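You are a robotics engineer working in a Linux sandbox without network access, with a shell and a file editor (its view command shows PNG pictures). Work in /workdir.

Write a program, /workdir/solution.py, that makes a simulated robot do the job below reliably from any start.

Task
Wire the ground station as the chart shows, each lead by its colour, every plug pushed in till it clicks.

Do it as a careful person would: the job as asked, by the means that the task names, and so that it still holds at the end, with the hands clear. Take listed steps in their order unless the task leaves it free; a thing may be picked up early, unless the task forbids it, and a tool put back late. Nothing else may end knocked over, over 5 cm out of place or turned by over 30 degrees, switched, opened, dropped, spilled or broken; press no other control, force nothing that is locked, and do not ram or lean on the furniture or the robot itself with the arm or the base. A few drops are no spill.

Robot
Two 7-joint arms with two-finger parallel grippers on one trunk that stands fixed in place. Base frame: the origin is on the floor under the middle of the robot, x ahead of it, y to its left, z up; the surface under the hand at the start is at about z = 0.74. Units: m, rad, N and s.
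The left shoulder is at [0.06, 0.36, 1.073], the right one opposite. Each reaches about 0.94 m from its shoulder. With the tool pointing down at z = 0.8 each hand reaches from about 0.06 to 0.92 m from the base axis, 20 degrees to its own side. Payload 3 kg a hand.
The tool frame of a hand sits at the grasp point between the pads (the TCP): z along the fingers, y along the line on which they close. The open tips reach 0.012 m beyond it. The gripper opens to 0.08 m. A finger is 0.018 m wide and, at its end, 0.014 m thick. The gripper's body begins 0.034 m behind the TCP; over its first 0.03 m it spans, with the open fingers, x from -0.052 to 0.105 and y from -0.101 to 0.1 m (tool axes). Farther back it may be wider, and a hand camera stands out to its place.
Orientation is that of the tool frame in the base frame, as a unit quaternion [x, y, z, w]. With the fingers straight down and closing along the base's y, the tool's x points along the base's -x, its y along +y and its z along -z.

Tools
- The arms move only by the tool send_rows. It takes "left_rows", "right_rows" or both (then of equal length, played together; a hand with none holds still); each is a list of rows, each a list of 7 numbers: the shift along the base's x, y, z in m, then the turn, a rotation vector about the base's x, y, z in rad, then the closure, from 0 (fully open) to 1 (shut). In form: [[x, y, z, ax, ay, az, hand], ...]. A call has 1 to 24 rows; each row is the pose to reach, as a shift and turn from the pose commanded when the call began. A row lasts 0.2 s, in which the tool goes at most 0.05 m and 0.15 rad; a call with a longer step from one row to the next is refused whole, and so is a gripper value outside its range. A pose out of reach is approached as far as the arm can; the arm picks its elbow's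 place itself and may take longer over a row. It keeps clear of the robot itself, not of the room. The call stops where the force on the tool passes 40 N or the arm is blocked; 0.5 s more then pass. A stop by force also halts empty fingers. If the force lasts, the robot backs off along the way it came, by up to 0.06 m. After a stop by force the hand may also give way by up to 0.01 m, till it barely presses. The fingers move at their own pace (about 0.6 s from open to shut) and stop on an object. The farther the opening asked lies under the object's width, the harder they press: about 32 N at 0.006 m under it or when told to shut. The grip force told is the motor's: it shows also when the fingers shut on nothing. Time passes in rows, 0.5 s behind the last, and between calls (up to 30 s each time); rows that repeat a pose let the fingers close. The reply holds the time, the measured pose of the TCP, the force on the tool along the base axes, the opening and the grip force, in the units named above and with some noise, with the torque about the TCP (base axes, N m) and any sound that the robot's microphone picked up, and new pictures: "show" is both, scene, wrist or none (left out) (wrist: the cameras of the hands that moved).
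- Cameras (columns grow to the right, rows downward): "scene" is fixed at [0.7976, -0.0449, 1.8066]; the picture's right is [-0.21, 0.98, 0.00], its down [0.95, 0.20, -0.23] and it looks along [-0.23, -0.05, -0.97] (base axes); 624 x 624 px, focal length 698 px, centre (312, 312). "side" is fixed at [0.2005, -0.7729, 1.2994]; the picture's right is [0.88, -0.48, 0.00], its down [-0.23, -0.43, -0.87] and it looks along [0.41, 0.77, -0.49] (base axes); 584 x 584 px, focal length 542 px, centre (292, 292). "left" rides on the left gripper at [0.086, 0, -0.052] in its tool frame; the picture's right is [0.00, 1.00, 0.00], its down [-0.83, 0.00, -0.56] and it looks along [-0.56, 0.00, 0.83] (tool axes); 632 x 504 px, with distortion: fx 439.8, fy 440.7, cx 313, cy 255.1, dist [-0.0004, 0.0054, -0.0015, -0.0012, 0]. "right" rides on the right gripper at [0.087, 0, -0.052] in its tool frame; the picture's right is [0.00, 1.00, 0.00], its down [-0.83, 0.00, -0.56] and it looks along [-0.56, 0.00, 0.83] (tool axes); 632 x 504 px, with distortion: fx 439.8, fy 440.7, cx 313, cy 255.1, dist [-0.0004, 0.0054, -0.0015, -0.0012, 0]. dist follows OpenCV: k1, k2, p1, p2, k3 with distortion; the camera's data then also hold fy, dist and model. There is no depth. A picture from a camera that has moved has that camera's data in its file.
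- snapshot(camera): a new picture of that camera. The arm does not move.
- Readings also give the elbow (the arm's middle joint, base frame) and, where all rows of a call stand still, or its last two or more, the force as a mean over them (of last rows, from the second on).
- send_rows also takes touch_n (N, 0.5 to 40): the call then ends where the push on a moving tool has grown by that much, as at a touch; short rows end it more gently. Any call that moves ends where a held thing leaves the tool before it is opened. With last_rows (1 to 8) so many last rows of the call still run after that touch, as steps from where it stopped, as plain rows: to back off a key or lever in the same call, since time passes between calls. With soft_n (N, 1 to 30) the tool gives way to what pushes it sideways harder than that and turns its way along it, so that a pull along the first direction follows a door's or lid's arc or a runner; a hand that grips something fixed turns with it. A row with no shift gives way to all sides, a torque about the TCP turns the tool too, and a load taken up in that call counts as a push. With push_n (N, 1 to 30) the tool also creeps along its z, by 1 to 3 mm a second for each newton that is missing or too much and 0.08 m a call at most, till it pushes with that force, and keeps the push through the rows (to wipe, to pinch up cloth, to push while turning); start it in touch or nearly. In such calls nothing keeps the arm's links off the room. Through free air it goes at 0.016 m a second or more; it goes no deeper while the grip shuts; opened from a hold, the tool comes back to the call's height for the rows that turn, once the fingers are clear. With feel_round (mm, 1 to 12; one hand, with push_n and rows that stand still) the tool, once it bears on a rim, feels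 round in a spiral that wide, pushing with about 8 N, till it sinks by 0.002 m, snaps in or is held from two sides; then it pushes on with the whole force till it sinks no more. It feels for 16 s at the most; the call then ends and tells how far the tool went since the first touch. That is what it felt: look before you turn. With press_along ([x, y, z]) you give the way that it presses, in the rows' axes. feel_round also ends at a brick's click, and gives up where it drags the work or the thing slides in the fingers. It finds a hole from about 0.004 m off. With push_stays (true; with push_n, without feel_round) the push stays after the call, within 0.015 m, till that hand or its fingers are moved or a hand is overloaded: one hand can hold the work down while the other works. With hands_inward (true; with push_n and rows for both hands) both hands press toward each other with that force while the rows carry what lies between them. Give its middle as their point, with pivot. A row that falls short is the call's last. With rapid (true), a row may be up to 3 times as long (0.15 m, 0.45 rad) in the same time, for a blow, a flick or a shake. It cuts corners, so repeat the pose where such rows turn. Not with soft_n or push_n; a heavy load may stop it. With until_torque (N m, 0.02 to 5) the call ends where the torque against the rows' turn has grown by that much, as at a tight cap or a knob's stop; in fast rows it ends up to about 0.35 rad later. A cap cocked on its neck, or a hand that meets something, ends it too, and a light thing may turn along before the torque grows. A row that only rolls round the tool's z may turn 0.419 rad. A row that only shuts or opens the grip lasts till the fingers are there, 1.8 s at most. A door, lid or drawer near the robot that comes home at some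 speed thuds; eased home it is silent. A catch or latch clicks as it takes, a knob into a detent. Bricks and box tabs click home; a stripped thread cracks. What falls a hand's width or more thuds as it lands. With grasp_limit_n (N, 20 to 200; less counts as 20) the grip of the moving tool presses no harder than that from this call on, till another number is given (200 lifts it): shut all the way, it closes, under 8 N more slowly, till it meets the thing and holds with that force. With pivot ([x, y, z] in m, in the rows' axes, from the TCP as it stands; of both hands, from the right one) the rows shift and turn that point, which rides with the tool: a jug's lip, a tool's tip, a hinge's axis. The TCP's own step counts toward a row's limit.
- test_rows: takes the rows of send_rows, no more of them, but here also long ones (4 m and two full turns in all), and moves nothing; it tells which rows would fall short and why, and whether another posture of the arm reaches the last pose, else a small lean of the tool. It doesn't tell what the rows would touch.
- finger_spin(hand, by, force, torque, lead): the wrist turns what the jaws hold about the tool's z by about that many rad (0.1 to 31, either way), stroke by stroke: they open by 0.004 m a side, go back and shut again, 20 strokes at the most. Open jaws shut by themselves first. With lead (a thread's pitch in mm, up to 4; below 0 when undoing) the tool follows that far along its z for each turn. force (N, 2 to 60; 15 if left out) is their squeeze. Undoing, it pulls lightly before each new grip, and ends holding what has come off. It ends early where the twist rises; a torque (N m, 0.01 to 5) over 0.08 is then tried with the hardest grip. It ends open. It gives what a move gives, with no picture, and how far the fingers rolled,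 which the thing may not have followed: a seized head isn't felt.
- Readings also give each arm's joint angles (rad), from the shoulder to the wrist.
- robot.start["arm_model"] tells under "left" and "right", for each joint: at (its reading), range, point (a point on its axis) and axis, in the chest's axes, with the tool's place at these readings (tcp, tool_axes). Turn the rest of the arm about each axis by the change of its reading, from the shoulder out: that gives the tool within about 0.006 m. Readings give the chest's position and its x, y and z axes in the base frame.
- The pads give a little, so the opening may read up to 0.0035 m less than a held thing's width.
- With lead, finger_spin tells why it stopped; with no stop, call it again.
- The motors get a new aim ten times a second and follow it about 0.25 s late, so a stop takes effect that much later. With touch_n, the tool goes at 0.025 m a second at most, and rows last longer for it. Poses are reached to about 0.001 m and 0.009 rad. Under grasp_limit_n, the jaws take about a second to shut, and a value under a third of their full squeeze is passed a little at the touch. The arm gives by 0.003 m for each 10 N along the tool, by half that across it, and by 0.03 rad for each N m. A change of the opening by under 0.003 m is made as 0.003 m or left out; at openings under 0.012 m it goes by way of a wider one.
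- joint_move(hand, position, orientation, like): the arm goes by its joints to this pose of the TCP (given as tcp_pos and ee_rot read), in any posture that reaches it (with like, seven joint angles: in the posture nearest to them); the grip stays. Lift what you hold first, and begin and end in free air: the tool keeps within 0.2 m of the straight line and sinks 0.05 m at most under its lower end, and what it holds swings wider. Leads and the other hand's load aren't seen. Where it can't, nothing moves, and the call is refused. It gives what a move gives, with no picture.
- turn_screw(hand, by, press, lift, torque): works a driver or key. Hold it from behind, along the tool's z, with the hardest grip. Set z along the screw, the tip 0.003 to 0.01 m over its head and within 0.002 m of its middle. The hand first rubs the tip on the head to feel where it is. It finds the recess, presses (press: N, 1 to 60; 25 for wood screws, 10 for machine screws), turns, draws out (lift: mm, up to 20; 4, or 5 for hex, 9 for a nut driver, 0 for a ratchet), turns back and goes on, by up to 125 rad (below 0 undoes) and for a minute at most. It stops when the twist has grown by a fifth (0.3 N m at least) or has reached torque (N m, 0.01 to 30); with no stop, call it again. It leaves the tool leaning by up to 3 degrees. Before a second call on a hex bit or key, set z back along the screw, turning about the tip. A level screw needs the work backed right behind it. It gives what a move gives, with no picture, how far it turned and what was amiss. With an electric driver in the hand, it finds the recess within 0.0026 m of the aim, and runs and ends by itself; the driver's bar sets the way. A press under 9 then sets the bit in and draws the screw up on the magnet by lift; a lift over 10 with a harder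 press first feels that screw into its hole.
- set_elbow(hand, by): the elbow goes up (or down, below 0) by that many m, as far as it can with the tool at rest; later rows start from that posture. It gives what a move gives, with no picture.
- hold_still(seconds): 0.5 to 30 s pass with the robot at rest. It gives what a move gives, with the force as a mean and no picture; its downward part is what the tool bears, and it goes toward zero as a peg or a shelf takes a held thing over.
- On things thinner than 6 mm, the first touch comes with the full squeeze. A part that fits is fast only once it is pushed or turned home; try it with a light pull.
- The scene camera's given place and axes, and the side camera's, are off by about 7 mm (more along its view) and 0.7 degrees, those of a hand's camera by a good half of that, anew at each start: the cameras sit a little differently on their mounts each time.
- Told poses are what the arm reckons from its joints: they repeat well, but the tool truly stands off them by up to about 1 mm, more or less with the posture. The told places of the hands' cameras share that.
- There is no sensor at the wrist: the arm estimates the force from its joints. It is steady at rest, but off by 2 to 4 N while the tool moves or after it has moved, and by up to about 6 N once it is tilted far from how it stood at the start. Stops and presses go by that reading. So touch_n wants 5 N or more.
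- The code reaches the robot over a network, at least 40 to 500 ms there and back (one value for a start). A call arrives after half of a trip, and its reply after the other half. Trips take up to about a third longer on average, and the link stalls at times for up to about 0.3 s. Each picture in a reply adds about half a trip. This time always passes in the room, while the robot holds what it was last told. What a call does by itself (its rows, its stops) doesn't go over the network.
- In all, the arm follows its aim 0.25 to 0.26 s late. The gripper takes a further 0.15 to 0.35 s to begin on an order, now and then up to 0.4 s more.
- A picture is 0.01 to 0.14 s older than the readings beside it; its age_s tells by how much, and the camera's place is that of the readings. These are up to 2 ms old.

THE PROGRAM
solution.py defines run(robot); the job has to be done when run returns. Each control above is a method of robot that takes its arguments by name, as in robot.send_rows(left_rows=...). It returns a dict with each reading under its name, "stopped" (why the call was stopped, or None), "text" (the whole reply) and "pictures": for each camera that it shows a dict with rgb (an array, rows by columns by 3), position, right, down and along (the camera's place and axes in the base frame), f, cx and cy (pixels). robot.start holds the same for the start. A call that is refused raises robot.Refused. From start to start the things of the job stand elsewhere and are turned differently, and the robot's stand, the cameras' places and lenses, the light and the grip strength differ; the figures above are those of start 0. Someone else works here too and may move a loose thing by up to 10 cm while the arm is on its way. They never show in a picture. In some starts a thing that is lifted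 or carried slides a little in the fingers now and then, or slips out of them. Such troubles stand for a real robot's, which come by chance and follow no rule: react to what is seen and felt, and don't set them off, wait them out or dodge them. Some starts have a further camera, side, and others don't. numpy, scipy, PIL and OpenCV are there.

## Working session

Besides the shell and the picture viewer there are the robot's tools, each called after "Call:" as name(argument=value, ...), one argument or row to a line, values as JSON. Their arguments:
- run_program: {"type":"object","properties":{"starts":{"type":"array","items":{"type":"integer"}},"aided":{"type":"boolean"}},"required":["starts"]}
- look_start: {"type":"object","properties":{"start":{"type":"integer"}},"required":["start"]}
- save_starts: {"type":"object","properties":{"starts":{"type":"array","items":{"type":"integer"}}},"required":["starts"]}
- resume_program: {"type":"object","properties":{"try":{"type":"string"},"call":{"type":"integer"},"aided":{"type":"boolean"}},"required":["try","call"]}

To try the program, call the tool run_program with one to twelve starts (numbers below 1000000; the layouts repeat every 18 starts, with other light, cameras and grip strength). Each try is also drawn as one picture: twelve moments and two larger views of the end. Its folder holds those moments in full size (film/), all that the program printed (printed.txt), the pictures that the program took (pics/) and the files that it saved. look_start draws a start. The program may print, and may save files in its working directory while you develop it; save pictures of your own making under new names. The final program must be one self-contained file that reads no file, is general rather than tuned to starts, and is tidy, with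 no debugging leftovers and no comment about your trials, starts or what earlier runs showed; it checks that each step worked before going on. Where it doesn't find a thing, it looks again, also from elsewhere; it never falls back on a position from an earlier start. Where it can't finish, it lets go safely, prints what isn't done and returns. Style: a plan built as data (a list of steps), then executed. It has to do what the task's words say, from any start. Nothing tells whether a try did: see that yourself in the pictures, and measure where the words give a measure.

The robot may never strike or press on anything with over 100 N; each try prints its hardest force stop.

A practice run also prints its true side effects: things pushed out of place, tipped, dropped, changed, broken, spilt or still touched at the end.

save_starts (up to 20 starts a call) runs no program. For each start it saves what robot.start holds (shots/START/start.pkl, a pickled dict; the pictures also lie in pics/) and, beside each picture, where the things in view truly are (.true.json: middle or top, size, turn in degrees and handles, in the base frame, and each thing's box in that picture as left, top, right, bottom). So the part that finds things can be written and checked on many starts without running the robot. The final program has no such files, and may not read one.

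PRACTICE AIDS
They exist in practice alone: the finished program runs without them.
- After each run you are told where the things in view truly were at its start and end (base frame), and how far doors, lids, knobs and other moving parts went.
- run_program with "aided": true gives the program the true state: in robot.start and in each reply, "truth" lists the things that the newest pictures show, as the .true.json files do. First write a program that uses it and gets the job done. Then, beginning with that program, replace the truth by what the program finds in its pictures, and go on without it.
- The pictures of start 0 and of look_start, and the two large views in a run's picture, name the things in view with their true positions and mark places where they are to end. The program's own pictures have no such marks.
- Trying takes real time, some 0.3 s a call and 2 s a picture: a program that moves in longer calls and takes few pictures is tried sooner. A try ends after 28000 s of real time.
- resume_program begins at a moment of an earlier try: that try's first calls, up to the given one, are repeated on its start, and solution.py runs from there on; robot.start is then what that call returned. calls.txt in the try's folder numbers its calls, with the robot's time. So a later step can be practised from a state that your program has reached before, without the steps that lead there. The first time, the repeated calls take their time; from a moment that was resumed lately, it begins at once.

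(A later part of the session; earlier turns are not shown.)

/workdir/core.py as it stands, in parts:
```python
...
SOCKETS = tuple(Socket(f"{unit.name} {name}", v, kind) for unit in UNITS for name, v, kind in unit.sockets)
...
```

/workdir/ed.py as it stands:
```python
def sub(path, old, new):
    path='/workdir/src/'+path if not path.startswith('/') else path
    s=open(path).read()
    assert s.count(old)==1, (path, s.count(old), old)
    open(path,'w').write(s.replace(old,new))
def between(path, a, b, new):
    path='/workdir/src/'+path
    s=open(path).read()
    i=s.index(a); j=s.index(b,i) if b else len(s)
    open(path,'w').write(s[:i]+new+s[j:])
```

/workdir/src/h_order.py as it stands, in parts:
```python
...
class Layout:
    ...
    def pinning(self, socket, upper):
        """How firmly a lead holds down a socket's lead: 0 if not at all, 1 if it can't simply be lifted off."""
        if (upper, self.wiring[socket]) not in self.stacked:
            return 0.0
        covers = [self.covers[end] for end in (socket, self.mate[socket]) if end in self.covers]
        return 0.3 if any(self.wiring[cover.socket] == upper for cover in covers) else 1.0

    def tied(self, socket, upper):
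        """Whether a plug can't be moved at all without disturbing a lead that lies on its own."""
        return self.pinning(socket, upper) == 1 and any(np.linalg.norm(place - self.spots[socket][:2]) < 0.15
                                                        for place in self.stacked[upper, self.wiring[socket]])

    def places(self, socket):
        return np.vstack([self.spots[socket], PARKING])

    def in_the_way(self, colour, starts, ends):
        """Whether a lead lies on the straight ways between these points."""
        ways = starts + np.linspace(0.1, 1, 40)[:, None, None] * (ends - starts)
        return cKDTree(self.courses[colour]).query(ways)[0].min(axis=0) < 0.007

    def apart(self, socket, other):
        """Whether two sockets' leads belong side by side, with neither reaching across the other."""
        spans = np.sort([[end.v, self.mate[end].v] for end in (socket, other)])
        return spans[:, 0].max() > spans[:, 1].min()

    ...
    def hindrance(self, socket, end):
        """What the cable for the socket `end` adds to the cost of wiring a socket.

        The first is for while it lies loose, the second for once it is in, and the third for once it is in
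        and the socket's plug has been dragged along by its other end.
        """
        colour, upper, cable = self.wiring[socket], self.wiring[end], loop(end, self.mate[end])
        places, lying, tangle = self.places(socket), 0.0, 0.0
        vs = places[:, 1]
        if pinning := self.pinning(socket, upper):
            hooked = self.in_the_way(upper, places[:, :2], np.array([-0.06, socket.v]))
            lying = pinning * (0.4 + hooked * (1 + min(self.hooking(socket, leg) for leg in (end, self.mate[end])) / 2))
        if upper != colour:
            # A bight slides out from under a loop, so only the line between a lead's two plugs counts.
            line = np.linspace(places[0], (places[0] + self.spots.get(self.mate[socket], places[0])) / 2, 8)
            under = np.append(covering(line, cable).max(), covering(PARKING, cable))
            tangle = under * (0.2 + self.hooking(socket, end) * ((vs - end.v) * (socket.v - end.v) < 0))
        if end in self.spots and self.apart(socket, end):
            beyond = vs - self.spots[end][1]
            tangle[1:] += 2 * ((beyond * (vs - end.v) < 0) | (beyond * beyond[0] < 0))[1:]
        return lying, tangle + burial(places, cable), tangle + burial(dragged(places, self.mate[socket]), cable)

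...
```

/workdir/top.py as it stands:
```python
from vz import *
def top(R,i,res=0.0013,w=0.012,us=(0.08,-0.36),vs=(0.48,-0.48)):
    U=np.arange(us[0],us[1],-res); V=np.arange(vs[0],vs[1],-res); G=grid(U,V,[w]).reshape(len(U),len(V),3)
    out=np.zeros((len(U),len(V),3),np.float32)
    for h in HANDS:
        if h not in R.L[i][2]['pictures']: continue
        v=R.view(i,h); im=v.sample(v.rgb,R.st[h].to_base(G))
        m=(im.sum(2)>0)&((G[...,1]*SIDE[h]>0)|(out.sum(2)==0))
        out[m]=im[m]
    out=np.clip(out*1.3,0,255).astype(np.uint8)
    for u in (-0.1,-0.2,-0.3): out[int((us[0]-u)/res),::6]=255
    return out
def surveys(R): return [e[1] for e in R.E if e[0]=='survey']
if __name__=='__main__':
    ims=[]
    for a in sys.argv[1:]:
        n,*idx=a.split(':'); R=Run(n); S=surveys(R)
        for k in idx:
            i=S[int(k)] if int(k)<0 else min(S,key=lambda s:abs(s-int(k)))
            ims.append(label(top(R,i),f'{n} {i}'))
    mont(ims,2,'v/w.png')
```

```bash
cd /workdir && cat src/p_job.py
```

```text
# ---------------------------------------------------------------- the job

class Job:
    """The robot at the station, with what it has learnt and done so far."""

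    CLEAR_HEIGHT = 0.080    # of the tool, with a held plug above the ones that are in
    STAND_OFF = 0.045       # of a plug from its seat, where it is measured in the fingers
    PUSHES = (24.0, 27.0, 30.0)

    def __init__(self, robot):
        self.arms = Arms(robot)
        self.station, self.reach = {}, {}
        self.wiring, self.mate = {}, {}
        self.filled = set()
        self.loose, self.plugs = {}, {}
        self.layout = None
        self.laid_aside, self.uncovered = Counter(), Counter()
        self.failed_grips = []
        self.shifts = self.misses = 0

    # ---- getting to know the station

    def look_both(self, poses):
        """Both hands' views from these poses. High over the table, the arms' postures are put in order as well."""
        paths = {hand: [poses[hand]] for hand in HANDS}
        self.arms.move(paths, look=True)
        if any([self.arms.unwind(hand, poses[hand]) for hand in HANDS if poses[hand][2] > TABLE_Z + 0.35]):
            self.arms.move(paths, look=True)
        return {hand: self.arms.view(hand) for hand in HANDS}

    def mirrored(self, u, v, w, yaw=0, pitch=0, shift=0.0):
        """A pose for each hand, on its own side of the station; angles in degrees."""
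        return {hand: self.station[hand].pose(u, shift + v * SIDE[hand], w, deg(yaw) * SIDE[hand], deg(pitch))
                for hand in HANDS}

    def locate_station(self):
        for x, y, pitch in ((0.50, 0.20, -3), (0.45, 0.17, 12), (0.45, 0.28, -15), (0.55, 0.30, 10)):
            views = self.look_both({hand: np.array([x, y * SIDE[hand], 1.08, 0, deg(pitch)]) for hand in HANDS})
            if station := find_station(list(views.values())):
                self.station = {hand: station for hand in HANDS}
                return
        raise Trouble("the station wasn't found")

    def calibrate_cameras(self):
        views, fits = [], dict.fromkeys(HANDS)
        for places in (((-0.12, 0.16, 0.30, 0, 28), (-0.10, 0.16, 0.17, -28, 18), (-0.10, 0.17, 0.17, 28, 18),
                        (-0.07, 0.20, 0.14, 0, 10)),
                       ((-0.08, 0.17, 0.14, 0, 10, -0.09), (-0.08, 0.17, 0.14, 0, 10, 0.09))):
            views += [self.look_both(self.mirrored(*where)) for where in places]
            fits = {hand: fits[hand] or calibrate([pair[hand] for pair in views], self.station[hand]) for hand in HANDS}
            if all(fits.values()):
                for hand in HANDS:
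                    self.arms.mount[hand], self.station[hand] = fits[hand]
                    self.reach[hand] = parking_strain(self.station[hand], hand)
                return
        raise Trouble("the sockets weren't seen well enough")

    def study_chart(self):
        views = []
        for where in ((-0.12, 0.16, 0.31, 0, 34), (-0.10, 0.18, 0.28, -15, 38), (-0.08, 0.16, 0.30, 0, 36, 0.08),
                      (-0.08, 0.16, 0.30, 0, 36, -0.08)):
            views += self.look_both(self.mirrored(*where)).values()
            if wiring := read_chart(views, self.station["left"]):
                self.wiring, self.mate = wiring, mates(wiring)
                return
        raise Trouble("the chart couldn't be read")

    # ---- finding a plug

    def sight(self, view):
        return Sight(view, self.station[view.hand], [*self.filled, *self.loose])

    def survey(self, needed):
        """Look at the table from above and find the loose plugs.

        It is looked at from more places while a needed colour's plugs are missing, and after each miss of a plug.
        """
        empty = [socket for socket in SOCKETS if socket not in {*self.filled, *self.loose}]
        sights, self.plugs = [], {}
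        for hand in HANDS:
            self.arms.set_opening(hand, GRIP_OPENING)
        for where in ((-0.165, 0.21, 0.36, 0, -22), (-0.06, 0.38, 0.30, 0, -10), (-0.13, 0.19, 0.24, 0, -18, 0.12),
                      (-0.13, 0.19, 0.24, 0, -18, -0.12)):
            sights += [self.sight(view) for view in self.look_both(self.mirrored(*where)).values()]
            scene, complete = Scene(sights, self.station["left"]), True
            for socket in empty:
                wanted = 1 + (self.mate[socket] in empty)
                found = [plug for plug, _ in scene.plugs(self.wiring[socket])[:wanted]]
                complete &= len(found) == wanted or self.wiring[socket] not in needed
                if found:
                    self.plugs[socket] = self.plug_for(socket, found)
            if complete and len(sights) > 2 * self.misses:
                break
        self.layout = Layout(scene, self.plugs, self.wiring)
        return scene

    def plug_for(self, socket, plugs):
        """Of a lead's loose plugs, the one that goes to this socket without crossing the other."""
        left = np.cross(UP, heading(self.station["left"].yaw) + 0.5 * sum(heading(plug[3]) for plug in plugs))
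        return max(plugs, key=lambda plug: plug[:3] @ left * (socket.v - self.mate[socket].v))

    def look_closely(self, scene, colour, plug, hand):
        """The scene with a close view of a plug added, and the plug in that view or None."""
        station, boxes = self.station[hand], obstacles(self.filled)
        middle = place(plug, [-0.012, 0, 0])
        poses = [moved(np.array([*middle[:2], station.origin[2] + height, yaw, deg(3)]), -0.013)
                 for turn in deg([0, 180, 30, -30, 150, -150, 60, -60, 90, -90]) for height in (0.085, 0.125, 0.165)
                 for yaw in [turn_for(hand, plug[3] + turn)]]
        pose = next((pose for pose in poses if strain(hand, pose) < np.inf and clearance(station, boxes, pose) > 0.008),
                    self.arms.pose[hand])
        if self.approach(hand, pose, look=True):
            return scene, None
        sight = self.sight(self.arms.view(hand))
        found = [found for found, _ in sight.plugs(colour)]
        propped = (fit_plug(sight, colour, flat, PROPPED)[0] for flat in found)
        near = (near for near in itertools.chain(found, propped) if np.linalg.norm(near[:2] - plug[:2]) < 0.012)
        return Scene([sight, *scene.sights], station), next(near, None)

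    def approach(self, hand, pose, look=False):
        """Bring a hand to a pose from above while the other gets out of its way; tell why that was stopped."""
        idle = HANDS[hand == "left"]
        over = raised(pose, max(self.station[hand].origin[2] + 0.18 - pose[2], 0))
        return self.arms.move({hand: [over, pose], idle: [PARKED[idle]]}, look=look)

    # ---- taking hold and letting go

    def can_seat(self, hand, socket, pitch=deg(3)):
        """The cost of a hand's reaching a socket; infinite if it can't."""
        return strain(hand, seat(self.station[hand], socket) + [0, 0, 0.009, 0, pitch])

    def choose_grip(self, scene, socket, plug, hands, to_seat=False, offsets=(0.0, np.inf)):
        """The best grip on a plug or its tail for these hands (or None), and the test for other leads around it."""
        colour, boxes = self.wiring[socket], obstacles(self.filled)
        tail = scene.tail(colour, plug)
        taken = scene.clutter(colour, plug, tail)
        plug = np.array([*plug[:4], 0.0])
        neighbours = [other for other in self.plugs.values() if np.linalg.norm(other[:2] - plug[:2]) > 0.011]
        options = []
        for hand in hands:
            for cost, offset, pose, opening, facing in grip_poses(self.station[hand], plug, tail):
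                pose[3] = turn_for(hand, pose[3])
                seating = self.can_seat(hand, socket, pose[4]) if facing and to_seat else np.inf
                cost += strain(hand, pose) + 0.15 * abs(pose[3]) + min(seating, 2.0 + self.shifts)
                cost += 30 * max(-0.15 - SIDE[hand] * plug[1], 0)
                cost += sum(3 * np.exp(-np.linalg.norm((pose - failed) / [0.02, 0.02, 0.01, 1, 1]))
                            for failed in self.failed_grips)
                if cost < np.inf and offsets[0] < offset < offsets[1]:
                    options.append(Grip(cost, hand, plug, offset, pose, pose, opening, seating < np.inf, False))
        best = None
        for grip in sorted(options, key=lambda grip: grip.cost):
            station = self.station[grip.hand]
            if best and grip.cost >= best.cost:
                break
            if straddles(grip, neighbours):
                grip = grip._replace(cost=grip.cost + 4)
            for extra, entry in crowding(taken, station, grip):
                if ((not best or grip.cost + extra < best.cost)
                        and all(clearance(station, boxes, pose) > 0.003 for pose in (grip.pose, entry))):
                    best = grip._replace(cost=grip.cost + extra, entry=entry, crowded=extra > 0.5)
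        return best, taken

    def above(self, hand, pose, height):
        """A pose brought to this height over the table."""
        return np.array([*pose[:2], self.station[hand].origin[2] + height, *pose[3:]])

    def take(self, grip):
        """Come down with shut fingers, part them over a grip and take hold. Gives the grip as it was made, or None."""
        arms, hand = self.arms, grip.hand
        arms.set_opening(hand, 0.0)
        over = self.above(hand, grip.entry, self.CLEAR_HEIGHT)
        if arms.move({hand: [raised(over, max(arms.pose[hand][2] - over[2], 0)), over]}, speed=0.1):
            return None
        hover = raised(grip.pose, grip.entry[2] - grip.pose[2])
        if not arms.feel(hand, [grip.entry, hover]):
            arms.feel(hand, [raised(hover, arms.pose[hand][2] + 0.003 - hover[2])])
        arms.grip(hand, grip.opening)
        arms.feel(hand, [raised(grip.pose, height) for height in np.linspace(0.004, 0, 5)], limit=7)
        pose = arms.pose[hand]
        if np.linalg.norm((pose - grip.pose)[:2]) > 0.003 or pose[2] - grip.plug[2] > FINGER_TIP + 0.0025:
            return None
        arms.grip(hand, 0.0)
        return grip._replace(pose=pose) if self.holds(grip) else None

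    def holds(self, grip):
        low, high = (0.0095, 0.0132) if grip.offset < PLUG_HALF_LENGTH else (0.001, 0.005)
        return low < self.arms.opening(grip.hand) < high

    def let_go(self, hand, opening=GRIP_OPENING, wary=True):
        """Open the fingers and rise. If wary, feel for a cable that hangs on a finger, and give way to it."""
        arms = self.arms
        arms.grip(hand, opening)
        for limit in (8, 9, 11, 14):
            if arms.feel(hand, [self.above(hand, arms.pose[hand], 0.22 if wary else self.CLEAR_HEIGHT)], limit):
                break
            pull = arms.force(hand) * [1, 1, 0]
            goal = arms.pose[hand] + [*(0.03 * pull / max(np.linalg.norm(pull), 3)), 0, 0]
            if clearance(self.station[hand], obstacles(self.filled), goal) > 0.005:
                arms.feel(hand, [goal], limit)
        if not wary:
            arms.move({hand: [self.above(hand, arms.pose[hand], 0.14)]}, speed=0.12, rest=0)

    def fetch(self, socket, to_seat):
        """Look for a socket's plug and take hold of its lead. Gives the grip and the test for other leads, or None."""
        colour = self.wiring[socket]
        scene = self.survey([colour])
        if socket not in self.plugs:
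            raise Trouble(f"no loose {colour} plug was found")
        plug = self.plugs[socket]
        grip, _ = self.choose_grip(scene, socket, plug, HANDS, to_seat)
        hand = grip.hand if grip else max(HANDS, key=lambda hand: SIDE[hand] * plug[1])
        self.misses += 1
        scene, close = self.look_closely(scene, colour, plug, hand)
        if close is not None:
            grip, taken = self.choose_grip(scene, socket, close, [hand], to_seat)
        elif self.misses > 2:
            # A plug that can't be made out where it lies is drawn out by its cable.
            grip, taken = self.choose_grip(scene, socket, plug, [hand], offsets=(0.06, np.inf))
        else:
            return None
        if not grip:
            return None
        if not (made := self.take(grip)):
            self.failed_grips.append(grip.pose)
            self.let_go(hand, grip.opening)
            return None
        self.misses = 0
        return made, taken

    # ---- moving a plug to where it can be taken

    def free_spot(self, socket, grip, taken, costs):
        """The hand pose that lays a held plug at a parking spot with room, given a cost for each spot."""
        hand, plug, station, boxes = grip.hand, grip.plug, self.station[grip.hand], obstacles(self.filled)
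        # A plug that is held far from its body, or lies under another cable, can only be drawn straight back.
        axis = np.linspace(place(plug, [PLUG_HALF_LENGTH, 0, 0]), [*grip.pose[:2], plug[2]], 60)
        covered = grip.offset > PLUG_HALF_LENGTH and taken(axis + grid([0], [0], [0.002, 0.008, 0.014])[:, None]).any()
        rigid = grip.offset < 0.06 and not covered
        behind = (axis[-1] - axis[0]) / np.linalg.norm(axis[-1] - axis[0])
        turns = wrap(station.yaw + deg(np.array([-20, 0, 20])) - plug[3]) if rigid else [0.0]
        options = []
        for turn, (spot, cost) in itertools.product(turns, zip(PARKING[:, :2], costs)):
            goal = np.array([*station.to_base([*spot, PLUG_HALF_WIDTH]), plug[3] + turn, 0.0])
            pose = grip.pose + [0, 0, 0, turn, 0]
            pose[:2] = goal[:2] + Frame(np.zeros(3), turn).to_base(grip.pose[:3] - plug[:3])[:2]
            pose[2] = min(pose[2], station.origin[2] + 0.02)
            way = goal[:3] - plug[:3]
            cost += strain(hand, pose) + 0.5 * abs(turn) + 60 * max(0.03 - np.linalg.norm(way), 0)
            if not rigid:
                cost += 60 * (abs(way @ np.cross(UP, behind)) + max(0.04 + 0.03 * covered - way @ behind, 0))
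            if self.mate[socket] in self.filled:
                anchor = place(seat(station, self.mate[socket]), [BOOT_END, 0, 0])
                cost += 100 * max(np.linalg.norm(place(goal, [BOOT_END, 0, 0]) - anchor) - 0.33, 0)
            options.append((cost, pose, goal))
        best = (np.inf, grip.pose)
        around = grid(np.linspace(-0.03, 0.03, 16), np.linspace(-0.036, 0.036, 25), [-0.002])
        for cost, pose, goal in sorted(options, key=lambda option: option[0]):
            if cost >= best[0]:
                break
            cost += 30 * taken(place(goal, around)).mean()
            regrip = np.array([*goal[:2], goal[2] + 0.009, wrap(goal[3]), deg(3)])
            if (cost < best[0] and min(clearance(station, boxes, pose), clearance(station, boxes, regrip)) > 0.008
                    and all(clearance(station, boxes, passed) > 0.002
                            for passed in self.arms.spread(hand, self.shift_path(hand, pose), 0.15))):
                best = (cost, pose)
        return best[1]

    def shift_path(self, hand, goal):
        """Waypoints that lift a held lead a little, draw it away from the station and bring it over a goal."""
        start, back = self.arms.pose[hand], -heading(self.station[hand].yaw)
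        way = (goal - start)[:3]
        up = raised(start, max(way[2] + 0.018, 0))
        height = max(up[2] - goal[2], min(0.25 * abs(way @ np.cross(UP, back)), 0.05))
        turning = up + [*(max(way @ back, 0) * back), 0, 0]
        return [up, turning, raised(turning, goal[2] + height - up[2]), raised(goal, height)]

    def shift(self, socket, grip, taken, costs):
        """Draw a held plug out from where it lies, lay it down in the open and let go; tell whether it got there."""
        arms, hand = self.arms, grip.hand
        self.shifts += 1
        goal = self.free_spot(socket, grip, taken, costs)
        arrived = arms.feel(hand, self.shift_path(hand, goal)) and self.holds(grip)
        # It is let go a little over the table, so that no cable gets pinched under it.
        sinking = arms.pose[hand][2] - goal[2] - (0.005 if arrived else 0.018)
        if sinking > 0.002:
            arms.feel(hand, [raised(arms.pose[hand], -sinking)], limit=7)
        self.let_go(hand, grip.opening, wary=bool(self.filled))
        return arrived

    def lay_aside(self, socket, goal):
        """Move a plug to a goal on the table, or as near to it as there is room."""
        self.shifts = 0
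        self.laid_aside[socket] += 1
        for _ in range(3):
            if hold := self.fetch(socket, to_seat=False):
                if self.shift(socket, *hold, closeness(goal) + np.minimum(*self.reach.values())):
                    return
                break
        raise Trouble(f"the {self.wiring[socket]} plug couldn't be laid aside")

    def uncover(self, socket):
        """Lift another lead's cable off a plug and lay it down a little way off."""
        arms, station = self.arms, self.station["left"]
        self.uncovered[socket] += 1
        scene = self.survey([self.wiring[socket]])
        if not (cover := self.layout.covers.get(socket)):
            return
        (u, v, yaw), way = cover.crossing, np.array([*(station.axes @ [*cover.way, 0]), 0, 0])
        # The cable is taken like the tail of a plug at the crossing, on one side or the other.
        grips = [self.choose_grip(scene, cover.socket, moved(station.pose(u, v, 0.003, yaw + flip), 0.015), HANDS,
                                  offsets=(0.03, 0.085))[0] for flip in (0, np.pi)]
        grips = [grip for grip in grips if grip and strain(grip.hand, grip.pose + way) < np.inf
                 and clearance(station, obstacles(self.filled), grip.pose + way) > 0.003]
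        grip = min(grips, key=lambda grip: grip.cost, default=None)
        if not grip or self.approach(grip.hand, self.above(grip.hand, grip.entry, 0.12)):
            raise Trouble(f"the cable on the {self.wiring[socket]} plug can't be reached")
        held = self.take(grip)
        done = held and arms.feel(grip.hand, [raised(held.pose, 0.035), raised(held.pose + way, 0.035),
                                              raised(held.pose + way, 0.005)], limit=7)
        self.let_go(grip.hand, grip.opening)
        if not done:
            self.failed_grips.append(grip.pose)
            raise Trouble(f"the cable on the {self.wiring[socket]} plug couldn't be lifted off")

    def hand_over(self, socket, grip, taken, costs):
        """Lay a held plug where a hand can take it by its body and bring it to its socket."""
        reach = np.minimum(*[self.reach[hand] + self.can_seat(hand, socket) for hand in HANDS])
        self.shift(socket, grip, taken, costs + reach)

    def covered(self, sockets):
        """The plugs of these sockets' leads that a cable should be lifted off."""
        return [socket for socket in self.layout.covers
                if {socket, self.mate[socket]} & set(sockets) and self.uncovered[socket] < 2]

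    def stages(self):
        """The work that is left as the leads last lay: sockets to wire, and plugs to lay aside before them."""
        reach = np.minimum(*self.reach.values())
        moving = {socket: reach + 0.8 + 2 * self.laid_aside[socket] ** 2 for socket in SOCKETS}
        clasps = [(socket, goal) for socket, goal in self.layout.clasps() if self.laid_aside[socket] < 2]
        return [((), [clasps]), *self.layout.stages({*self.filled, *self.loose}, moving)]

    # ---- seating a plug

    def ready_pose(self, socket, grip):
        """The hand pose that holds a plug in front of its socket."""
        return hand_pose_for(grip.pose, held_plug(grip, grip.pose), seat(self.station[grip.hand], socket, self.STAND_OFF))

    def carry(self, socket, grip):
        """Bring a held plug from the table to the front of its socket; tell whether it got there."""
        hand, station = grip.hand, self.station[grip.hand]
        ready = self.ready_pose(socket, grip)
        up = self.above(hand, self.arms.pose[hand], self.CLEAR_HEIGHT)
        back = up - [*(max(station.to_local(up[:3])[0] + 0.06, 0) * heading(station.yaw)), 0, 0]
        return (self.arms.feel(hand, [up, back, self.above(hand, ready, self.CLEAR_HEIGHT), ready], look=True)
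                and self.holds(grip))

    def measure_held(self, socket, grip):
        """The hand pose that takes the plug home as it now sits in the fingers, or None if there is none."""
        arms, hand, station = self.arms, grip.hand, self.station[grip.hand]
        pose = arms.reading(hand, station.yaw)
        plug, seen = fit_raised_plug(arms.view(hand), self.wiring[socket], held_plug(grip, pose), HELD)
        home = hand_pose_for(pose, plug, seat(station, socket))
        fits = seen > WELL_SEEN and abs(plug[4]) < deg(25) and strain(hand, moved(home, -0.005)) < np.inf
        return home if fits and clearance(station, obstacles(self.filled), home) > 0 else None

    def push_home(self, socket, grip):
        """Push a plug that is held in front of its socket in, till it clicks; then let go. Tell whether it did."""
        arms, hand = self.arms, grip.hand
        way, pin = heading(self.station[hand].yaw), PIN_LENGTH[socket.kind]
        for push in self.PUSHES:
            home = self.measure_held(socket, grip) if self.holds(grip) else None
            if home is None:
                break
            ready = moved(home, -self.STAND_OFF)
            arms.feel(hand, [moved(home, -pin - 0.017), moved(home, -pin - 0.005)])
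            arms.move({hand: [arms.pose[hand]]}, rest=3, push_n=push, feel_round=4, press_along=way.tolist())
            if arms.heard_click():
                self.filled.add(socket)
                self.let_go(hand, wary=grip.crowded)
                return True
            arms.feel(hand, [moved(arms.pose[hand], -0.02), ready], limit=25, look=True)
        return False

    def put_back(self, socket, grip, taken):
        """Lay down a plug that didn't go in, if it is still held, and let go."""
        if self.holds(grip):
            pose = np.array([*self.arms.pose[grip.hand][:2], grip.pose[2], self.arms.pose[grip.hand][3], grip.pose[4]])
            goal = (-0.18, self.station[grip.hand].to_local(pose[:3])[1])
            self.hand_over(socket, grip._replace(pose=pose, plug=held_plug(grip, pose)), taken, closeness(goal) / 4)
        else:
            self.let_go(grip.hand)

    def wire(self, socket):
        """Bring the plug that the chart asks for into a socket."""
        self.shifts = 0
        for _ in range(6):
            if not (hold := self.fetch(socket, to_seat=True)):
                continue
            if not hold[0].direct:
                self.hand_over(socket, *hold, self.layout.handing_over(socket, self.filled))
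            elif self.carry(socket, hold[0]) and self.push_home(socket, hold[0]):
                return
            else:
                self.put_back(socket, *hold)
        raise Trouble(f"the {self.wiring[socket]} plug didn't go into {socket.name}")

    def reseat(self, socket):
        """Take a plug that stands loose in its socket and push it in anew."""
        hand, plug = self.loose.pop(socket)
        pose = raised(moved(plug, -0.002), 0.0085) + [0, 0, 0, 0, deg(3) - plug[4]]
        grip = Grip(0.0, hand, plug, 0.002, pose, raised(pose, 0.012), GRIP_OPENING, True, False)
        self.approach(hand, self.above(hand, pose, 0.14))
        if self.take(grip):
            self.arms.feel(hand, [moved(pose, -0.02), self.ready_pose(socket, grip)], limit=25, look=True)
            if self.push_home(socket, grip):
                return
        self.put_back(socket, grip._replace(pose=raised(pose, PLUG_HALF_WIDTH - SOCKET_HEIGHT),
                                            plug=raised(plug, PLUG_HALF_WIDTH - SOCKET_HEIGHT)),
                      lambda points: np.zeros(len(points)))
        raise Trouble(f"the {self.wiring[socket]} plug didn't go back into {socket.name}")

    def inspect(self):
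        """Look down on every socket, and note those whose plug is missing or not home."""
        self.loose = {}
        self.arms.move({hand: [pose] for hand, pose in self.mirrored(-0.08, 0.2, 0.22).items()})
        for groups in ((SOCKETS[:3], SOCKETS[5:8]), (SOCKETS[3:5], SOCKETS[8:])):
            views = self.look_both({hand: self.station[hand].pose(-0.02, np.mean([s.v for s in group]), 0.17, 0, deg(-10))
                                    for hand, group in zip(HANDS, groups)})
            for hand, group in zip(HANDS, groups):
                for socket in group:
                    home = seat(self.station[hand], socket)
                    plug, seen = fit_raised_plug(views[hand], self.wiring[socket], home, SEATED)
                    short = (home - plug)[:3] @ heading(home[3])
                    print("INSPECT", SOCKETS.index(socket), socket in self.filled, round(seen, 3), ((plug - home) * [1e3, 1e3, 1e3, 57, 57]).round(1))
                    if seen < WELL_SEEN or not -0.004 < short < 0.0012:
                        self.filled.discard(socket)
                    if seen > WELL_SEEN and socket not in self.filled:
                        self.loose[socket] = (hand, plug)
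        self.arms.move({hand: [raised(self.arms.pose[hand], 0.05)] for hand in HANDS})
        if len(self.filled) < len(SOCKETS):
            raise Trouble("not every plug is home")

    def withdraw(self):
        self.arms.move({hand: [raised(self.arms.pose[hand], max(TABLE_Z + 0.2 - self.arms.pose[hand][2], 0)), PARKED[hand]]
                        for hand in HANDS})
```

```bash
cd /workdir && cat tr.py && python3 tr.py '013_start*' 2>&1 | cut -c1-260 | head -150
```

```text
import sys,re,glob
import numpy as np
def short(g):
    g=re.sub(r'\.\d(?=[ °\]])','',g); return g.replace('left','L').replace('right','R')
for name in sys.argv[1:]:
  name,*rng=name.split(':')
  for d in sorted(glob.glob(f'/workdir/runs/{name}')):
    L=[l for l in open(d+'/trace.txt').read().split('\n') if '   F ' not in l or np.linalg.norm([float(x) for x in re.findall(r'-?\d+\.\d*',l.split('   F ')[1])])>26]
    print('==',d.split('/')[-1]); blocks=[]; oks=[]
    def flush():
        if oks: print('  ok:',' '.join(oks)); oks.clear()
    for l in L:
        if re.search(r'\] (WIRE|DRAW_BACK|UNCOVER|RESEAT|PLAN|INSPECT 0|Step|All|Not)',l) or not blocks: blocks.append([])
        blocks[-1].append(l)
    for b in blocks:
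        t='\n'.join(b); n=int(re.match(r'\[(\d+)',b[0]).group(1))
        if rng and not int(rng[0])<=n<=int(rng[1]): continue
        stops=[l for l in b if ('  < ' in l and 'snap' not in l) or '   F ' in l]
        if not rng and not stops and t.count('take ->')==1 and t.count('look_closely')==1 and ('push_home -> True' in t and t.count('measure_held')==1 or 'DRAW' in b[0] and 'shift -> True' in t):
            g=re.findall(r'take -> G\((.*)\)',t)[-1]
            oks.append(('d' if 'DRAW' in b[0] else '')+b[0].split()[-1][1:3]+('t' if int(re.search(r'off(\d+)',g).group(1))>14 else '')+('c' if 'crowded' in g else '')+('s' if 'side' in g else '')); continue
        if 'INSPECT' in b[0]:
            flush(); v=[l.split('INSPECT ')[1].replace('[',' ').split()[:4] for l in b if 'INSPECT' in l]
            print('  INSPECT',' '.join(f"{a[0]}:{a[3]}"+('' if a[1]=='True' else 'F')+('' if float(a[2])>0.07 else f'(q{a[2]})') for a in v)); continue
        if 'PLAN' not in b[0]: flush()
        for l in b:
            l=re.sub(r'stopped in row (\d+) \((\w)\w+ hand\): (the force on the tool )?',r'\2 row\1 ',l); l=re.sub(r'; the commanded pose.*?(\S+)$',r' \1',l); l=re.sub(r' +',' ',l)
            l=l.replace('changed by as much as was asked','touch').replace('it sank and bears again, or is held from two sides','sank')
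            if 'inspect ->' in l or not l or ('survey' in l and len(l)>150): continue
            if not rng and re.search(r'survey|look_closely -> \(|carry -> True|measure_held -> \[|PLAN|shift -> True|take -> G|snap',l): continue
            if not rng and 'choose_grip' in l and any('look_closely -> (' in m for m in b[b.index(next(x for x in b if x.startswith(l.split(']')[0]) and 'choose_grip' in x))+1:][:1]): continue
            print('   ',short(re.sub(r'^\[(\d+) [\d.]+\]',r'\1',l))[:150] if not rng else l[:170])
    flush()
== 013_start72
  ok: d5rt d0r d6g d3gc 9b 7b 5r 0r
    111 UNCOVER #1yellow
    112 choose_grip -> (G(5 L [-178 97 13 -74° 3°] off40 shift))
    112 choose_grip -> (G(5 L [-171 161 13 56° 3°] off56 shift))
    112 Step uncover failed: the cable on the yellow plug can't be reached
    113 UNCOVER #1yellow
    114 choose_grip -> (G(5 L [-178 98 13 -78° 3°] off40 shift))
    114 choose_grip -> (G(5 L [-174 155 13 65° 3°] off48 shift))
    114 Step uncover failed: the cable on the yellow plug can't be reached
  ok: 1yc 2y
    142 UNCOVER #4white
    143 choose_grip -> (G(5 R [-109 -143 13 14° 3°] off64 shift))
    143 choose_grip -> (G(12 R [-196 -161 13 30° 3°] off56 shift crowded))
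    148 < r row6 touch None
    149 take -> None
    151 Step uncover failed: the cable on the white plug couldn't be lifted off
    152 UNCOVER #4white
    153 choose_grip -> (G(7 R [-99 -145 13 12° 3°] off80 shift))
    153 choose_grip -> (G(12 R [-201 -168 13 36° 3°] off56 shift crowded))
    158 < r row5 touch None
    159 take -> None
    161 Step uncover failed: the cable on the white plug couldn't be lifted off
    162 WIRE #4white
    164 choose_grip -> (G(5 R [-246 -226 13 36° 3°] off136 shift))
    169 free_spot -> [-346 -229 13 36° 3°]
    175 choose_grip -> (G(2 R [-237 -175 14 1° 3°] off12 D crowded))
    182 held [ 0 -0 0 -1 0] 0.081
    186 push_home -> True
  ok: 8wcs 3g 6g
  INSPECT 0:0.2 1:1.1 2:1. 5:-0.5 6:-0.3 7:-1.1 3:0.5 4:0.4 8:0.2 9:0.3
    234 All plugs are in.
== 013_start73
  ok: 4w 8wc d9bt d6g d3gt 9b 7b 0r 5r
    123 DRAW_BACK [-0 0.15] #1yellow
    125 choose_grip -> (G(5 L [-103 195 13 -25° 3°] off72 shift))
    130 free_spot -> [-167 179 13 -25° 3°]
    134 < l row8 touch None
  ok: 1y 2y 3g 6g
  INSPECT 0:-0.8 1:1.4 2:1.5 5:0. 6:0.7 7:0.4 3:0.4 4:0.4 8:-0.4 9:-0.
    200 All plugs are in.
== 013_start74
  ok: d7bt d0r d5r 1y
    58 WIRE #2yellow
    60 choose_grip -> (G(6 R [-261 179 13 118° 3°] off120 shift))
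    66 free_spot -> [-308 207 13 118° 3°]
    72 choose_grip -> (G(1 L [-268 137 15 -89° 3°] off2 D crowded side))
    76 < l row1 touch None
    76 take -> None
    81 choose_grip -> (G(3 L [-279 139 18 -99° 3°] off2 D crowded side))
    88 held [-0 0 1 -0 3] 0.108
    92 push_home -> True
  ok: d9b d4wt d8w
    130 UNCOVER #3green
    131 choose_grip -> (G(13 R [-192 -204 13 44° 3°] off40 shift crowded side))
    131 choose_grip -> (G(6 R [-272 -200 14 146° 11°] off72 shift))
    143 UNCOVER #3green
    144 choose_grip -> (G(10 R [-141 -205 13 -27° 3°] off56 shift))
    144 choose_grip -> (G(6 R [-225 -174 13 -19° 3°] off64 shift))
    149 < r row6 touch None
    150 take -> None
    152 Step uncover failed: the cable on the green plug couldn't be lifted off
  ok: d6g d3gt d7b d9b 4w 8w
    238 WIRE #3green
    240 choose_grip -> (G(1 R [-230 -195 14 37° 3°] off2 D))
    247 held [-0 -0. 0 0 0] 0.103
    250 held [-0 0. 1 -0. 0] 0.1
    255 push_home -> True
  ok: 6g 9b 7b 5r 0r
  INSPECT 0:0.6 1:1.6 2:1.7 5:1.6 6:0.4 7:0.2 3:0.6 4:0.5 8:-0.1 9:0.1
    333 All plugs are in.
== 013_start77
    7 DRAW_BACK [-0 0.19] #1yellow
    9 choose_grip -> (G(6 L [-111 280 13 -44° 3°] off144 shift))
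    13 < l row4 touch None
    14 take -> None
    19 choose_grip -> (G(6 L [-80 232 13 -33° 3°] off88 shift))
    24 free_spot -> [-196 351 13 -33° 3°]
  ok: d9b d7bt d7b 4w 8w d7b d6g d3g 9b
    144 WIRE #7blue
    146 choose_grip -> (G(5 L [-223 40 13 -88° 3°] off88 shift))
    151 free_spot -> [-254 -66 13 -88° 3°]
    157 choose_grip -> (G(1 R [-202 -9 17 27° 3°] off2 D crowded))
    164 held [-0 0. 1 -0 -1] 0.119
    168 push_home -> True
  ok: d2yc d5rt d0r 0r 5r
    235 WIRE #1yellow
    237 choose_grip -> (G(5 L [-187 53 13 58° 3°] off64 shift))
    243 free_spot -> [-245 43 13 58° 3°]
    245 < l row3 touch None
    249 choose_grip -> (G(0 L [-212 99 15 56° 3°] off2 D))
    256 held [-2 -0 0 0 -0] 0.113
    261 push_home -> True
    261 WIRE #2yellow
    264 choose_grip -> (G(0 L [-214 48 15 -203° 3°] off2 D))
    270 carry -> False
    270 free_spot -> [-140 91 14 -278° 2°]
    276 put_back -> None
    281 choose_grip -> (G(2 L [-141 89 19 65° 11°] off2 D crowded))
    288 held [ 3 -0 2 0 -12] 0.106
    292 push_home -> True
    293 WIRE #3green
    295 choose_grip -> (G(0 R [-222 -327 15 9° 11°] off2 D))
    302 held [-0 0. -0. -0 8] 0.115
    302 measure_held -> None
    302 push_home -> False
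    302 free_spot -> [-202 89 15 -0° 11°]
    306 put_back -> None
    308 choose_grip -> (G(0 L [-195 90 15 33° 3°] off2 D))
    314 held [-0 -0 1. 0 0] 0.114
    319 push_home -> True
  ok: 6g
  INSPECT 0:0.1 1:0.9 2:1. 5:0.8 6:0.2 7:-0.1 3:-0.2 4:-0.4 8:-0.5 9:-0.4
    340 All plugs are in.
== 013_start78
  ok: d7b d4w d8w d7b 4w 8w 9b 7b d1y d0r d5r 1y 2y d6g d3gt 3g 6g 5r 0r
  INSPECT 0:0.8 1:1.7 2:1.5 5:1.5 6:0.2 7:0. 3:0.3 4:0.3 8:0.1 9:0.5
    274 All plugs are in.
== 013_start83
  ok: 1y 2y d4wt d8wt d9b 4w 8w d6g d3g 9b 7b 3g 6g d0r 5r 0r
  INSPECT 0:0.7 1:1.4 2:1.3 5:0.7 6:1. 7:0.8 3:0.1 4:0. 8:0. 9:0.2
    225 All plugs are in.
== 013_start87
  ok: d7b d7b d6g d3g 8w 4w 9b 7b 2y 1y 3g 6g d0r d5rt 5r 0r
  INSPECT 0:0.4 1:1.4 2:1. 5:1. 6:0.2 7:-0. 3:0. 4:0. 8:-0.1 9:0.1
    241 All plugs are in.
== 013_start89
  ok: d2y d4w d6g d3g 9b 7b d0r
    97 DRAW_BACK [-0 0.26] #5red
    99 choose_grip -> (G(5 L [-94 190 13 35° 3°] off88 shift))
    103 < l row5 touch None
    104 take -> None
    109 choose_grip -> (G(6 L [-69 210 13 21° 3°] off56 shift))
    114 free_spot -> [-152 238 13 2° 3°]
  ok: 1y 2y 4w 8w 3g 6g 5r 0r
  INSPECT 0:0.8 1:1.5 2:1. 5:0.2 6:0.3 7:-0.1 3:0.3 4:0.1 8:-0.1 9:-0.3
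    238 All plugs are in.
```

```bash
cd /workdir && cat m4.py && time python3 m4.py all
```

```text
from vz import *
from top import surveys
import time,sys
from collections import Counter
def layout(R,i):
    sights=[R.sight(j,h) for j in range(i,i+2) if len(R.L[j][2].get('pictures',{}))==2 and (j==i or R.st['left'].to_local(R.L[j][2]['left_tcp_pos'])[1]>0.37 and R.L[j][2]['left_tcp_pos'][2]>1.0 and R.st['left'].to_local(R.L[j][2]['left_tcp_pos'])[0]>-0.07) for h in HANDS]
    sc=Scene(sights,R.st['left']); job=Job.__new__(Job); job.station=R.st; job.mate=mates(WIRING); F=R.filled(i); plugs={}
    for s in SOCKETS:
        if s not in F:
            f=[p for p,_ in sc.plugs(WIRING[s])[:1+(job.mate[s] not in F)]]
            if f: plugs[s]=job.plug_for(s,f)
    return Layout(sc,plugs,WIRING),F,R.st
def report(n,Y,F,st):
    t=time.time(); reach=0.8+np.minimum(*[parking_strain(st[h],h) for h in HANDS]); out=[]; done=set(F)
    for ss,moves in Y.stages(set(F),{s:reach for s in SOCKETS}):
        for s,g in sum(moves,[]):
            p=Y.spots[s]; out.append(f'd{SOCKETS.index(s)}{WIRING[s][0]}({p[0]*1e2:.0f},{p[1]*1e2:.0f}>{g[0]*1e2:.0f},{g[1]*1e2:.0f})')
        out+=[f'{SOCKETS.index(s)}{WIRING[s][0].upper()}' for s in ss]
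    print(n,' '.join(a[0]+'>'+b[0] for a,b in Y.stacked),[(SOCKETS.index(s),np.round(m,2)) for s,m in Y.clasps()] or '',{SOCKETS.index(s):(WIRING[c.socket],np.round(c.crossing,2),np.round(c.way,2)) for s,c in Y.covers.items()} or '','|',' '.join(out),f'{time.time()-t:.1f}s')
if __name__=='__main__':
  if sys.argv[1]=='all':
    import os
    from all18 import RUNS
    if not os.path.exists('lay18.pkl'):
        D={}
        for k,n in RUNS.items():
            R=Run(n); Y,F,st=layout(R,surveys(R)[0]); del Y.hindrance,Y.parking; D[k]=Y.__dict__,st
        pickle.dump(D,open('lay18.pkl','wb'))
    for k,(d,st) in pickle.load(open('lay18.pkl','rb')).items():
        Y=Layout.__new__(Layout); Y.__dict__=d; Y.hindrance=functools.cache(Y.hindrance); Y.parking=functools.cache(Y.parking); report(k,Y,[],st)
  else:
    for a in sys.argv[1:]:
        n,*idx=a.split(':'); R=Run(n); S=surveys(R)
        for k in idx or [0]:
            i=min(S,key=lambda s:abs(s-int(k))); report(f'{n}:{i}',*layout(R,i))
0 g>w b>w   | d5r(-3,15>-10,6) d0r(-4,24>-10,30) 1Y 2Y d6g(-11,-33>-16,-42) d3g(-15,-24>-16,-35) 9B 7B 5R 0R 3G 6G 4W 8W 1.2s
1 r>y w>b   | 4W 8W d9b(-3,-15>-22,-20) d6g(-3,-38>-16,-43) d3g(-3,-29>-10,-37) 9B 7B 0R 5R d1y(-4,17>-10,17) 1Y 2Y 3G 6G 1.4s
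2 y>b w>g  {3: ('white', array([-0.17, -0.19, -3.09]), array([-0.  ,  0.05]))} | d7b(-3,8>-10,6) d0r(-5,32>-14,38) d5r(-10,24>-10,31) 1Y 2Y d4w(-3,-9>-10,-7) d8w(-4,-18>-10,-20) d6g(-12,-26>-18,-40) d3g(-16,-18>-20,-34) 9B 7B 4W 8W 3G 6G 5R 0R 1.3s
3    | 1Y 2Y d7b(-7,3>-20,2) d6g(-6,-35>-16,-43) d3g(-11,-28>-12,-37) 4W 8W 9B 7B 3G 6G d0r(-7,36>-14,36) 5R 0R 1.2s
4    | d7b(-4,5>-20,8) d9b(-4,-5>-22,1) d6g(-7,-33>-16,-43) d3g(-6,-24>-10,-37) 4W 8W 9B 7B d1y(-7,18>-10,18) 1Y 2Y 3G 6G d0r(-1,43>-14,43) d5r(3,35>-10,35) 5R 0R 1.2s
5 y>r y>b   | d1y(-2,17>-10,19) 1Y 2Y d7b(-4,9>-18,9) d9b(-6,1>-22,2) 4W 8W d6g(-17,-34>-18,-39) d3g(-20,-26>-22,-33) 9B 7B 3G 6G d0r(-9,36>-14,38) d5r(-5,28>-10,31) 5R 0R 1.4s
6    | d7b(-14,3>-18,9) 4W 8W 9B 7B d1y(-5,19>-10,19) 1Y 2Y d6g(5,-44>-16,-44) d3g(4,-35>-10,-38) 3G 6G d0r(-3,35>-14,38) d5r(-8,28>-10,31) 5R 0R 1.3s
7 g>w   | d7b(-4,7>-10,6) d6g(-6,-24>-16,-39) d3g(-11,-16>-22,-33) 9B 7B 2Y 1Y 4W 8W 3G 6G d0r(-6,36>-12,32) 5R 0R 1.3s
8 g>w   | d9b(-7,1>-22,-3) d7b(-11,9>-22,4) d6g(-22,-25>-22,-39) d3g(-19,-16>-22,-33) 4W 8W 9B 7B d2y(-3,15>-10,17) 2Y 1Y 3G 6G d0r(-4,37>-14,38) 5R 0R 1.2s
9 b>w w>b   | 8W 4W d6g(-15,-38>-16,-43) d3g(-10,-30>-12,-37) 9B 7B d2y(-8,15>-10,15) 2Y 1Y 3G 6G d0r(-0,36>-14,38) d5r(-5,28>-10,31) 5R 0R 1.3s
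10 g>w   | d7b(-5,3>-10,2) d6g(-16,-31>-20,-43) d3g(-20,-25>-14,-37) d4w(-9,-16>-22,-12) d8w(-5,-24>-10,-21) 9B 7B 1Y 2Y 3G 6G 4W 8W 5R 0R 1.3s
11 r>y y>r g>w   | 1Y 2Y d9b(-6,-12>-10,-12) d6g(-5,-41>-16,-43) d3g(-4,-32>-10,-37) d4w(-4,-20>-10,-20) d8w(-3,-29>-22,-26) 9B 7B 3G 6G 4W 8W d0r(-12,37>-14,36) 5R 0R 1.5s
12 b>w w>b   | d2y(-3,10>-10,10) 1Y 2Y d6g(-7,-33>-16,-40) d3g(-12,-26>-20,-34) 4W 8W d9b(-6,-15>-20,-22) 9B 7B 3G 6G d0r(-8,37>-14,39) d5r(-2,30>-10,32) 5R 0R 1.4s
13 y>b   | 1Y 2Y d4w(-3,-13>-10,-8) d8w(-8,-21>-10,-20) d6g(-15,-37>-16,-39) d3g(-15,-28>-22,-33) 9B 7B 4W 8W 3G 6G d0r(-6,39>-14,39) 5R 0R 1.3s
14    | d4w(-6,-20>-10,-8) d8w(-4,-29>-10,-35) d6g(-5,-37>-16,-43) d3g(-10,-30>-12,-37) 9B 7B 1Y 2Y 8W 4W 3G 6G 5R 0R 1.3s
15 w>b   | d7b(-8,4>-18,9) d6g(-12,-33>-16,-39) d3g(-16,-25>-22,-33) 8W 4W 9B 7B 1Y 2Y 3G 6G d0r(4,42>-14,43) d5r(8,35>-10,35) 5R 0R 1.3s
16    | d7b(-7,5>-20,6) d6g(-5,-35>-16,-43) d3g(-5,-26>-10,-37) 4W 8W 9B 7B 1Y 2Y 3G 6G d0r(-6,41>-14,41) 5R 0R 1.2s
17 r>y y>b b>y b>w [(2, array([-0.12, -0.05]))]  | d6g(-8,-37>-16,-43) d3g(-8,-28>-10,-37) 9B 7B d4w(-5,-13>-10,-7) 4W 8W d0r(-8,32>-12,32) d5r(-3,25>-10,26) 5R 0R 1Y 2Y 3G 6G 1.6s
real	0m24.066s
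user	0m17.648s
sys	0m6.603s
```

```bash
cd /workdir && cp -r src src_v6 && python3 - <<'E'
from ed import *
between('h_order.py','    def tied(self','    def places(self','''    def tied(self, socket, upper):
        """Whether a plug is best not moved at all while a lead lies on its own."""
        if self.pinning(socket, upper) < 1:
            return False
        near = any(np.linalg.norm(place - self.spots[socket][:2]) < 0.15
                   for place in self.stacked[upper, self.wiring[socket]])
        return near or any(self.apart(socket, end) for end in SOCKETS if self.wiring[end] == upper)

''')
sub('h_order.py','''            hooked = self.in_the_way(upper, places[:, :2], np.array([-0.06, socket.v]))
''','''            hooked = self.in_the_way(upper, places[:, :2], np.array([-0.06, socket.v])) | self.apart(socket, end)
''')
E
./build.sh dev && python3 m4.py all | grep -E '^(2|5|13|17) ' ; python3 m4.py 013_start77:7:30:55 013_start74:7:30
```

```text
2 y>b w>g  {3: ('white', array([-0.17, -0.19, -3.09]), array([-0.  ,  0.05]))} | d0r(-5,32>-14,38) d5r(-10,24>-10,31) 1Y 2Y d7b(-3,8>-10,6) d4w(-3,-9>-10,-7) d8w(-4,-18>-10,-20) d6g(-12,-26>-18,-40) d3g(-16,-18>-20,-34) 9B 7B 4W 8W 3G 6G 5R 0R 1.3s
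5 y>r y>b   | d1y(-2,17>-10,19) 1Y 2Y d7b(-4,9>-18,9) d9b(-6,1>-22,2) 4W 8W d6g(-17,-34>-18,-39) d3g(-20,-26>-22,-33) 9B 7B 3G 6G d0r(-9,36>-14,38) d5r(-5,28>-10,31) 5R 0R 1.3s
13 y>b   | 1Y 2Y d4w(-3,-13>-10,-8) d8w(-8,-21>-10,-20) d6g(-15,-37>-16,-39) d3g(-15,-28>-22,-33) 9B 7B 4W 8W 3G 6G d0r(-6,39>-14,39) 5R 0R 1.3s
17 r>y y>b b>y b>w [(2, array([-0.12, -0.05]))]  | d6g(-8,-37>-16,-43) d3g(-8,-28>-10,-37) 9B 7B d4w(-5,-13>-10,-7) 4W 8W d0r(-8,32>-12,32) d5r(-3,25>-10,26) 5R 0R 1Y 2Y 3G 6G 1.6s
013_start77:7 y>r y>b   | d1y(-2,17>-10,19) 1Y 2Y d7b(-4,9>-18,9) d9b(-7,1>-22,2) 4W 8W d6g(-17,-35>-18,-39) d3g(-20,-26>-22,-33) 9B 7B 3G 6G d0r(-9,36>-14,38) d5r(-5,28>-10,31) 5R 0R 1.0s
013_start77:30 y>r y>b   | 2Y 1Y d7b(-4,9>-18,9) d9b(-7,1>-22,2) 4W 8W d6g(-17,-35>-18,-39) d3g(-20,-26>-22,-33) 9B 7B 3G 6G d0r(-9,36>-14,38) d5r(-5,28>-10,31) 5R 0R 1.0s
013_start77:55 y>r y>b b>y [(7, array([-0.12,  0.2 ]))]  | 2Y 1Y 4W 8W d6g(-17,-35>-18,-39) d3g(-20,-26>-22,-33) 9B 7B 3G 6G d0r(-9,36>-14,40) d5r(-5,28>-10,34) 5R 0R 1.0s
013_start74:7 y>b w>g  {3: ('white', array([-0.17, -0.19, -3.13]), array([-0.  ,  0.06]))} | d0r(-5,32>-14,38) d5r(-10,24>-10,31) 1Y 2Y d7b(-3,8>-10,6) d4w(-3,-9>-10,-7) d8w(-4,-18>-10,-20) d6g(-12,-26>-18,-40) d3g(-16,-18>-20,-34) 9B 7B 4W 8W 3G 6G 5R 0R 0.9s
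013_start74:33 y>b w>g  {3: ('white', array([-0.17, -0.19, -3.13]), array([-0.  ,  0.06]))} | d5r(-10,24>-10,31) 1Y 2Y d9b(-7,-0>-10,-0) d4w(-3,-9>-10,-7) d8w(-4,-18>-10,-20) d6g(-12,-26>-18,-40) d3g(-16,-18>-20,-34) 9B 7B 4W 8W 3G 6G 5R 0R 0.9s
```

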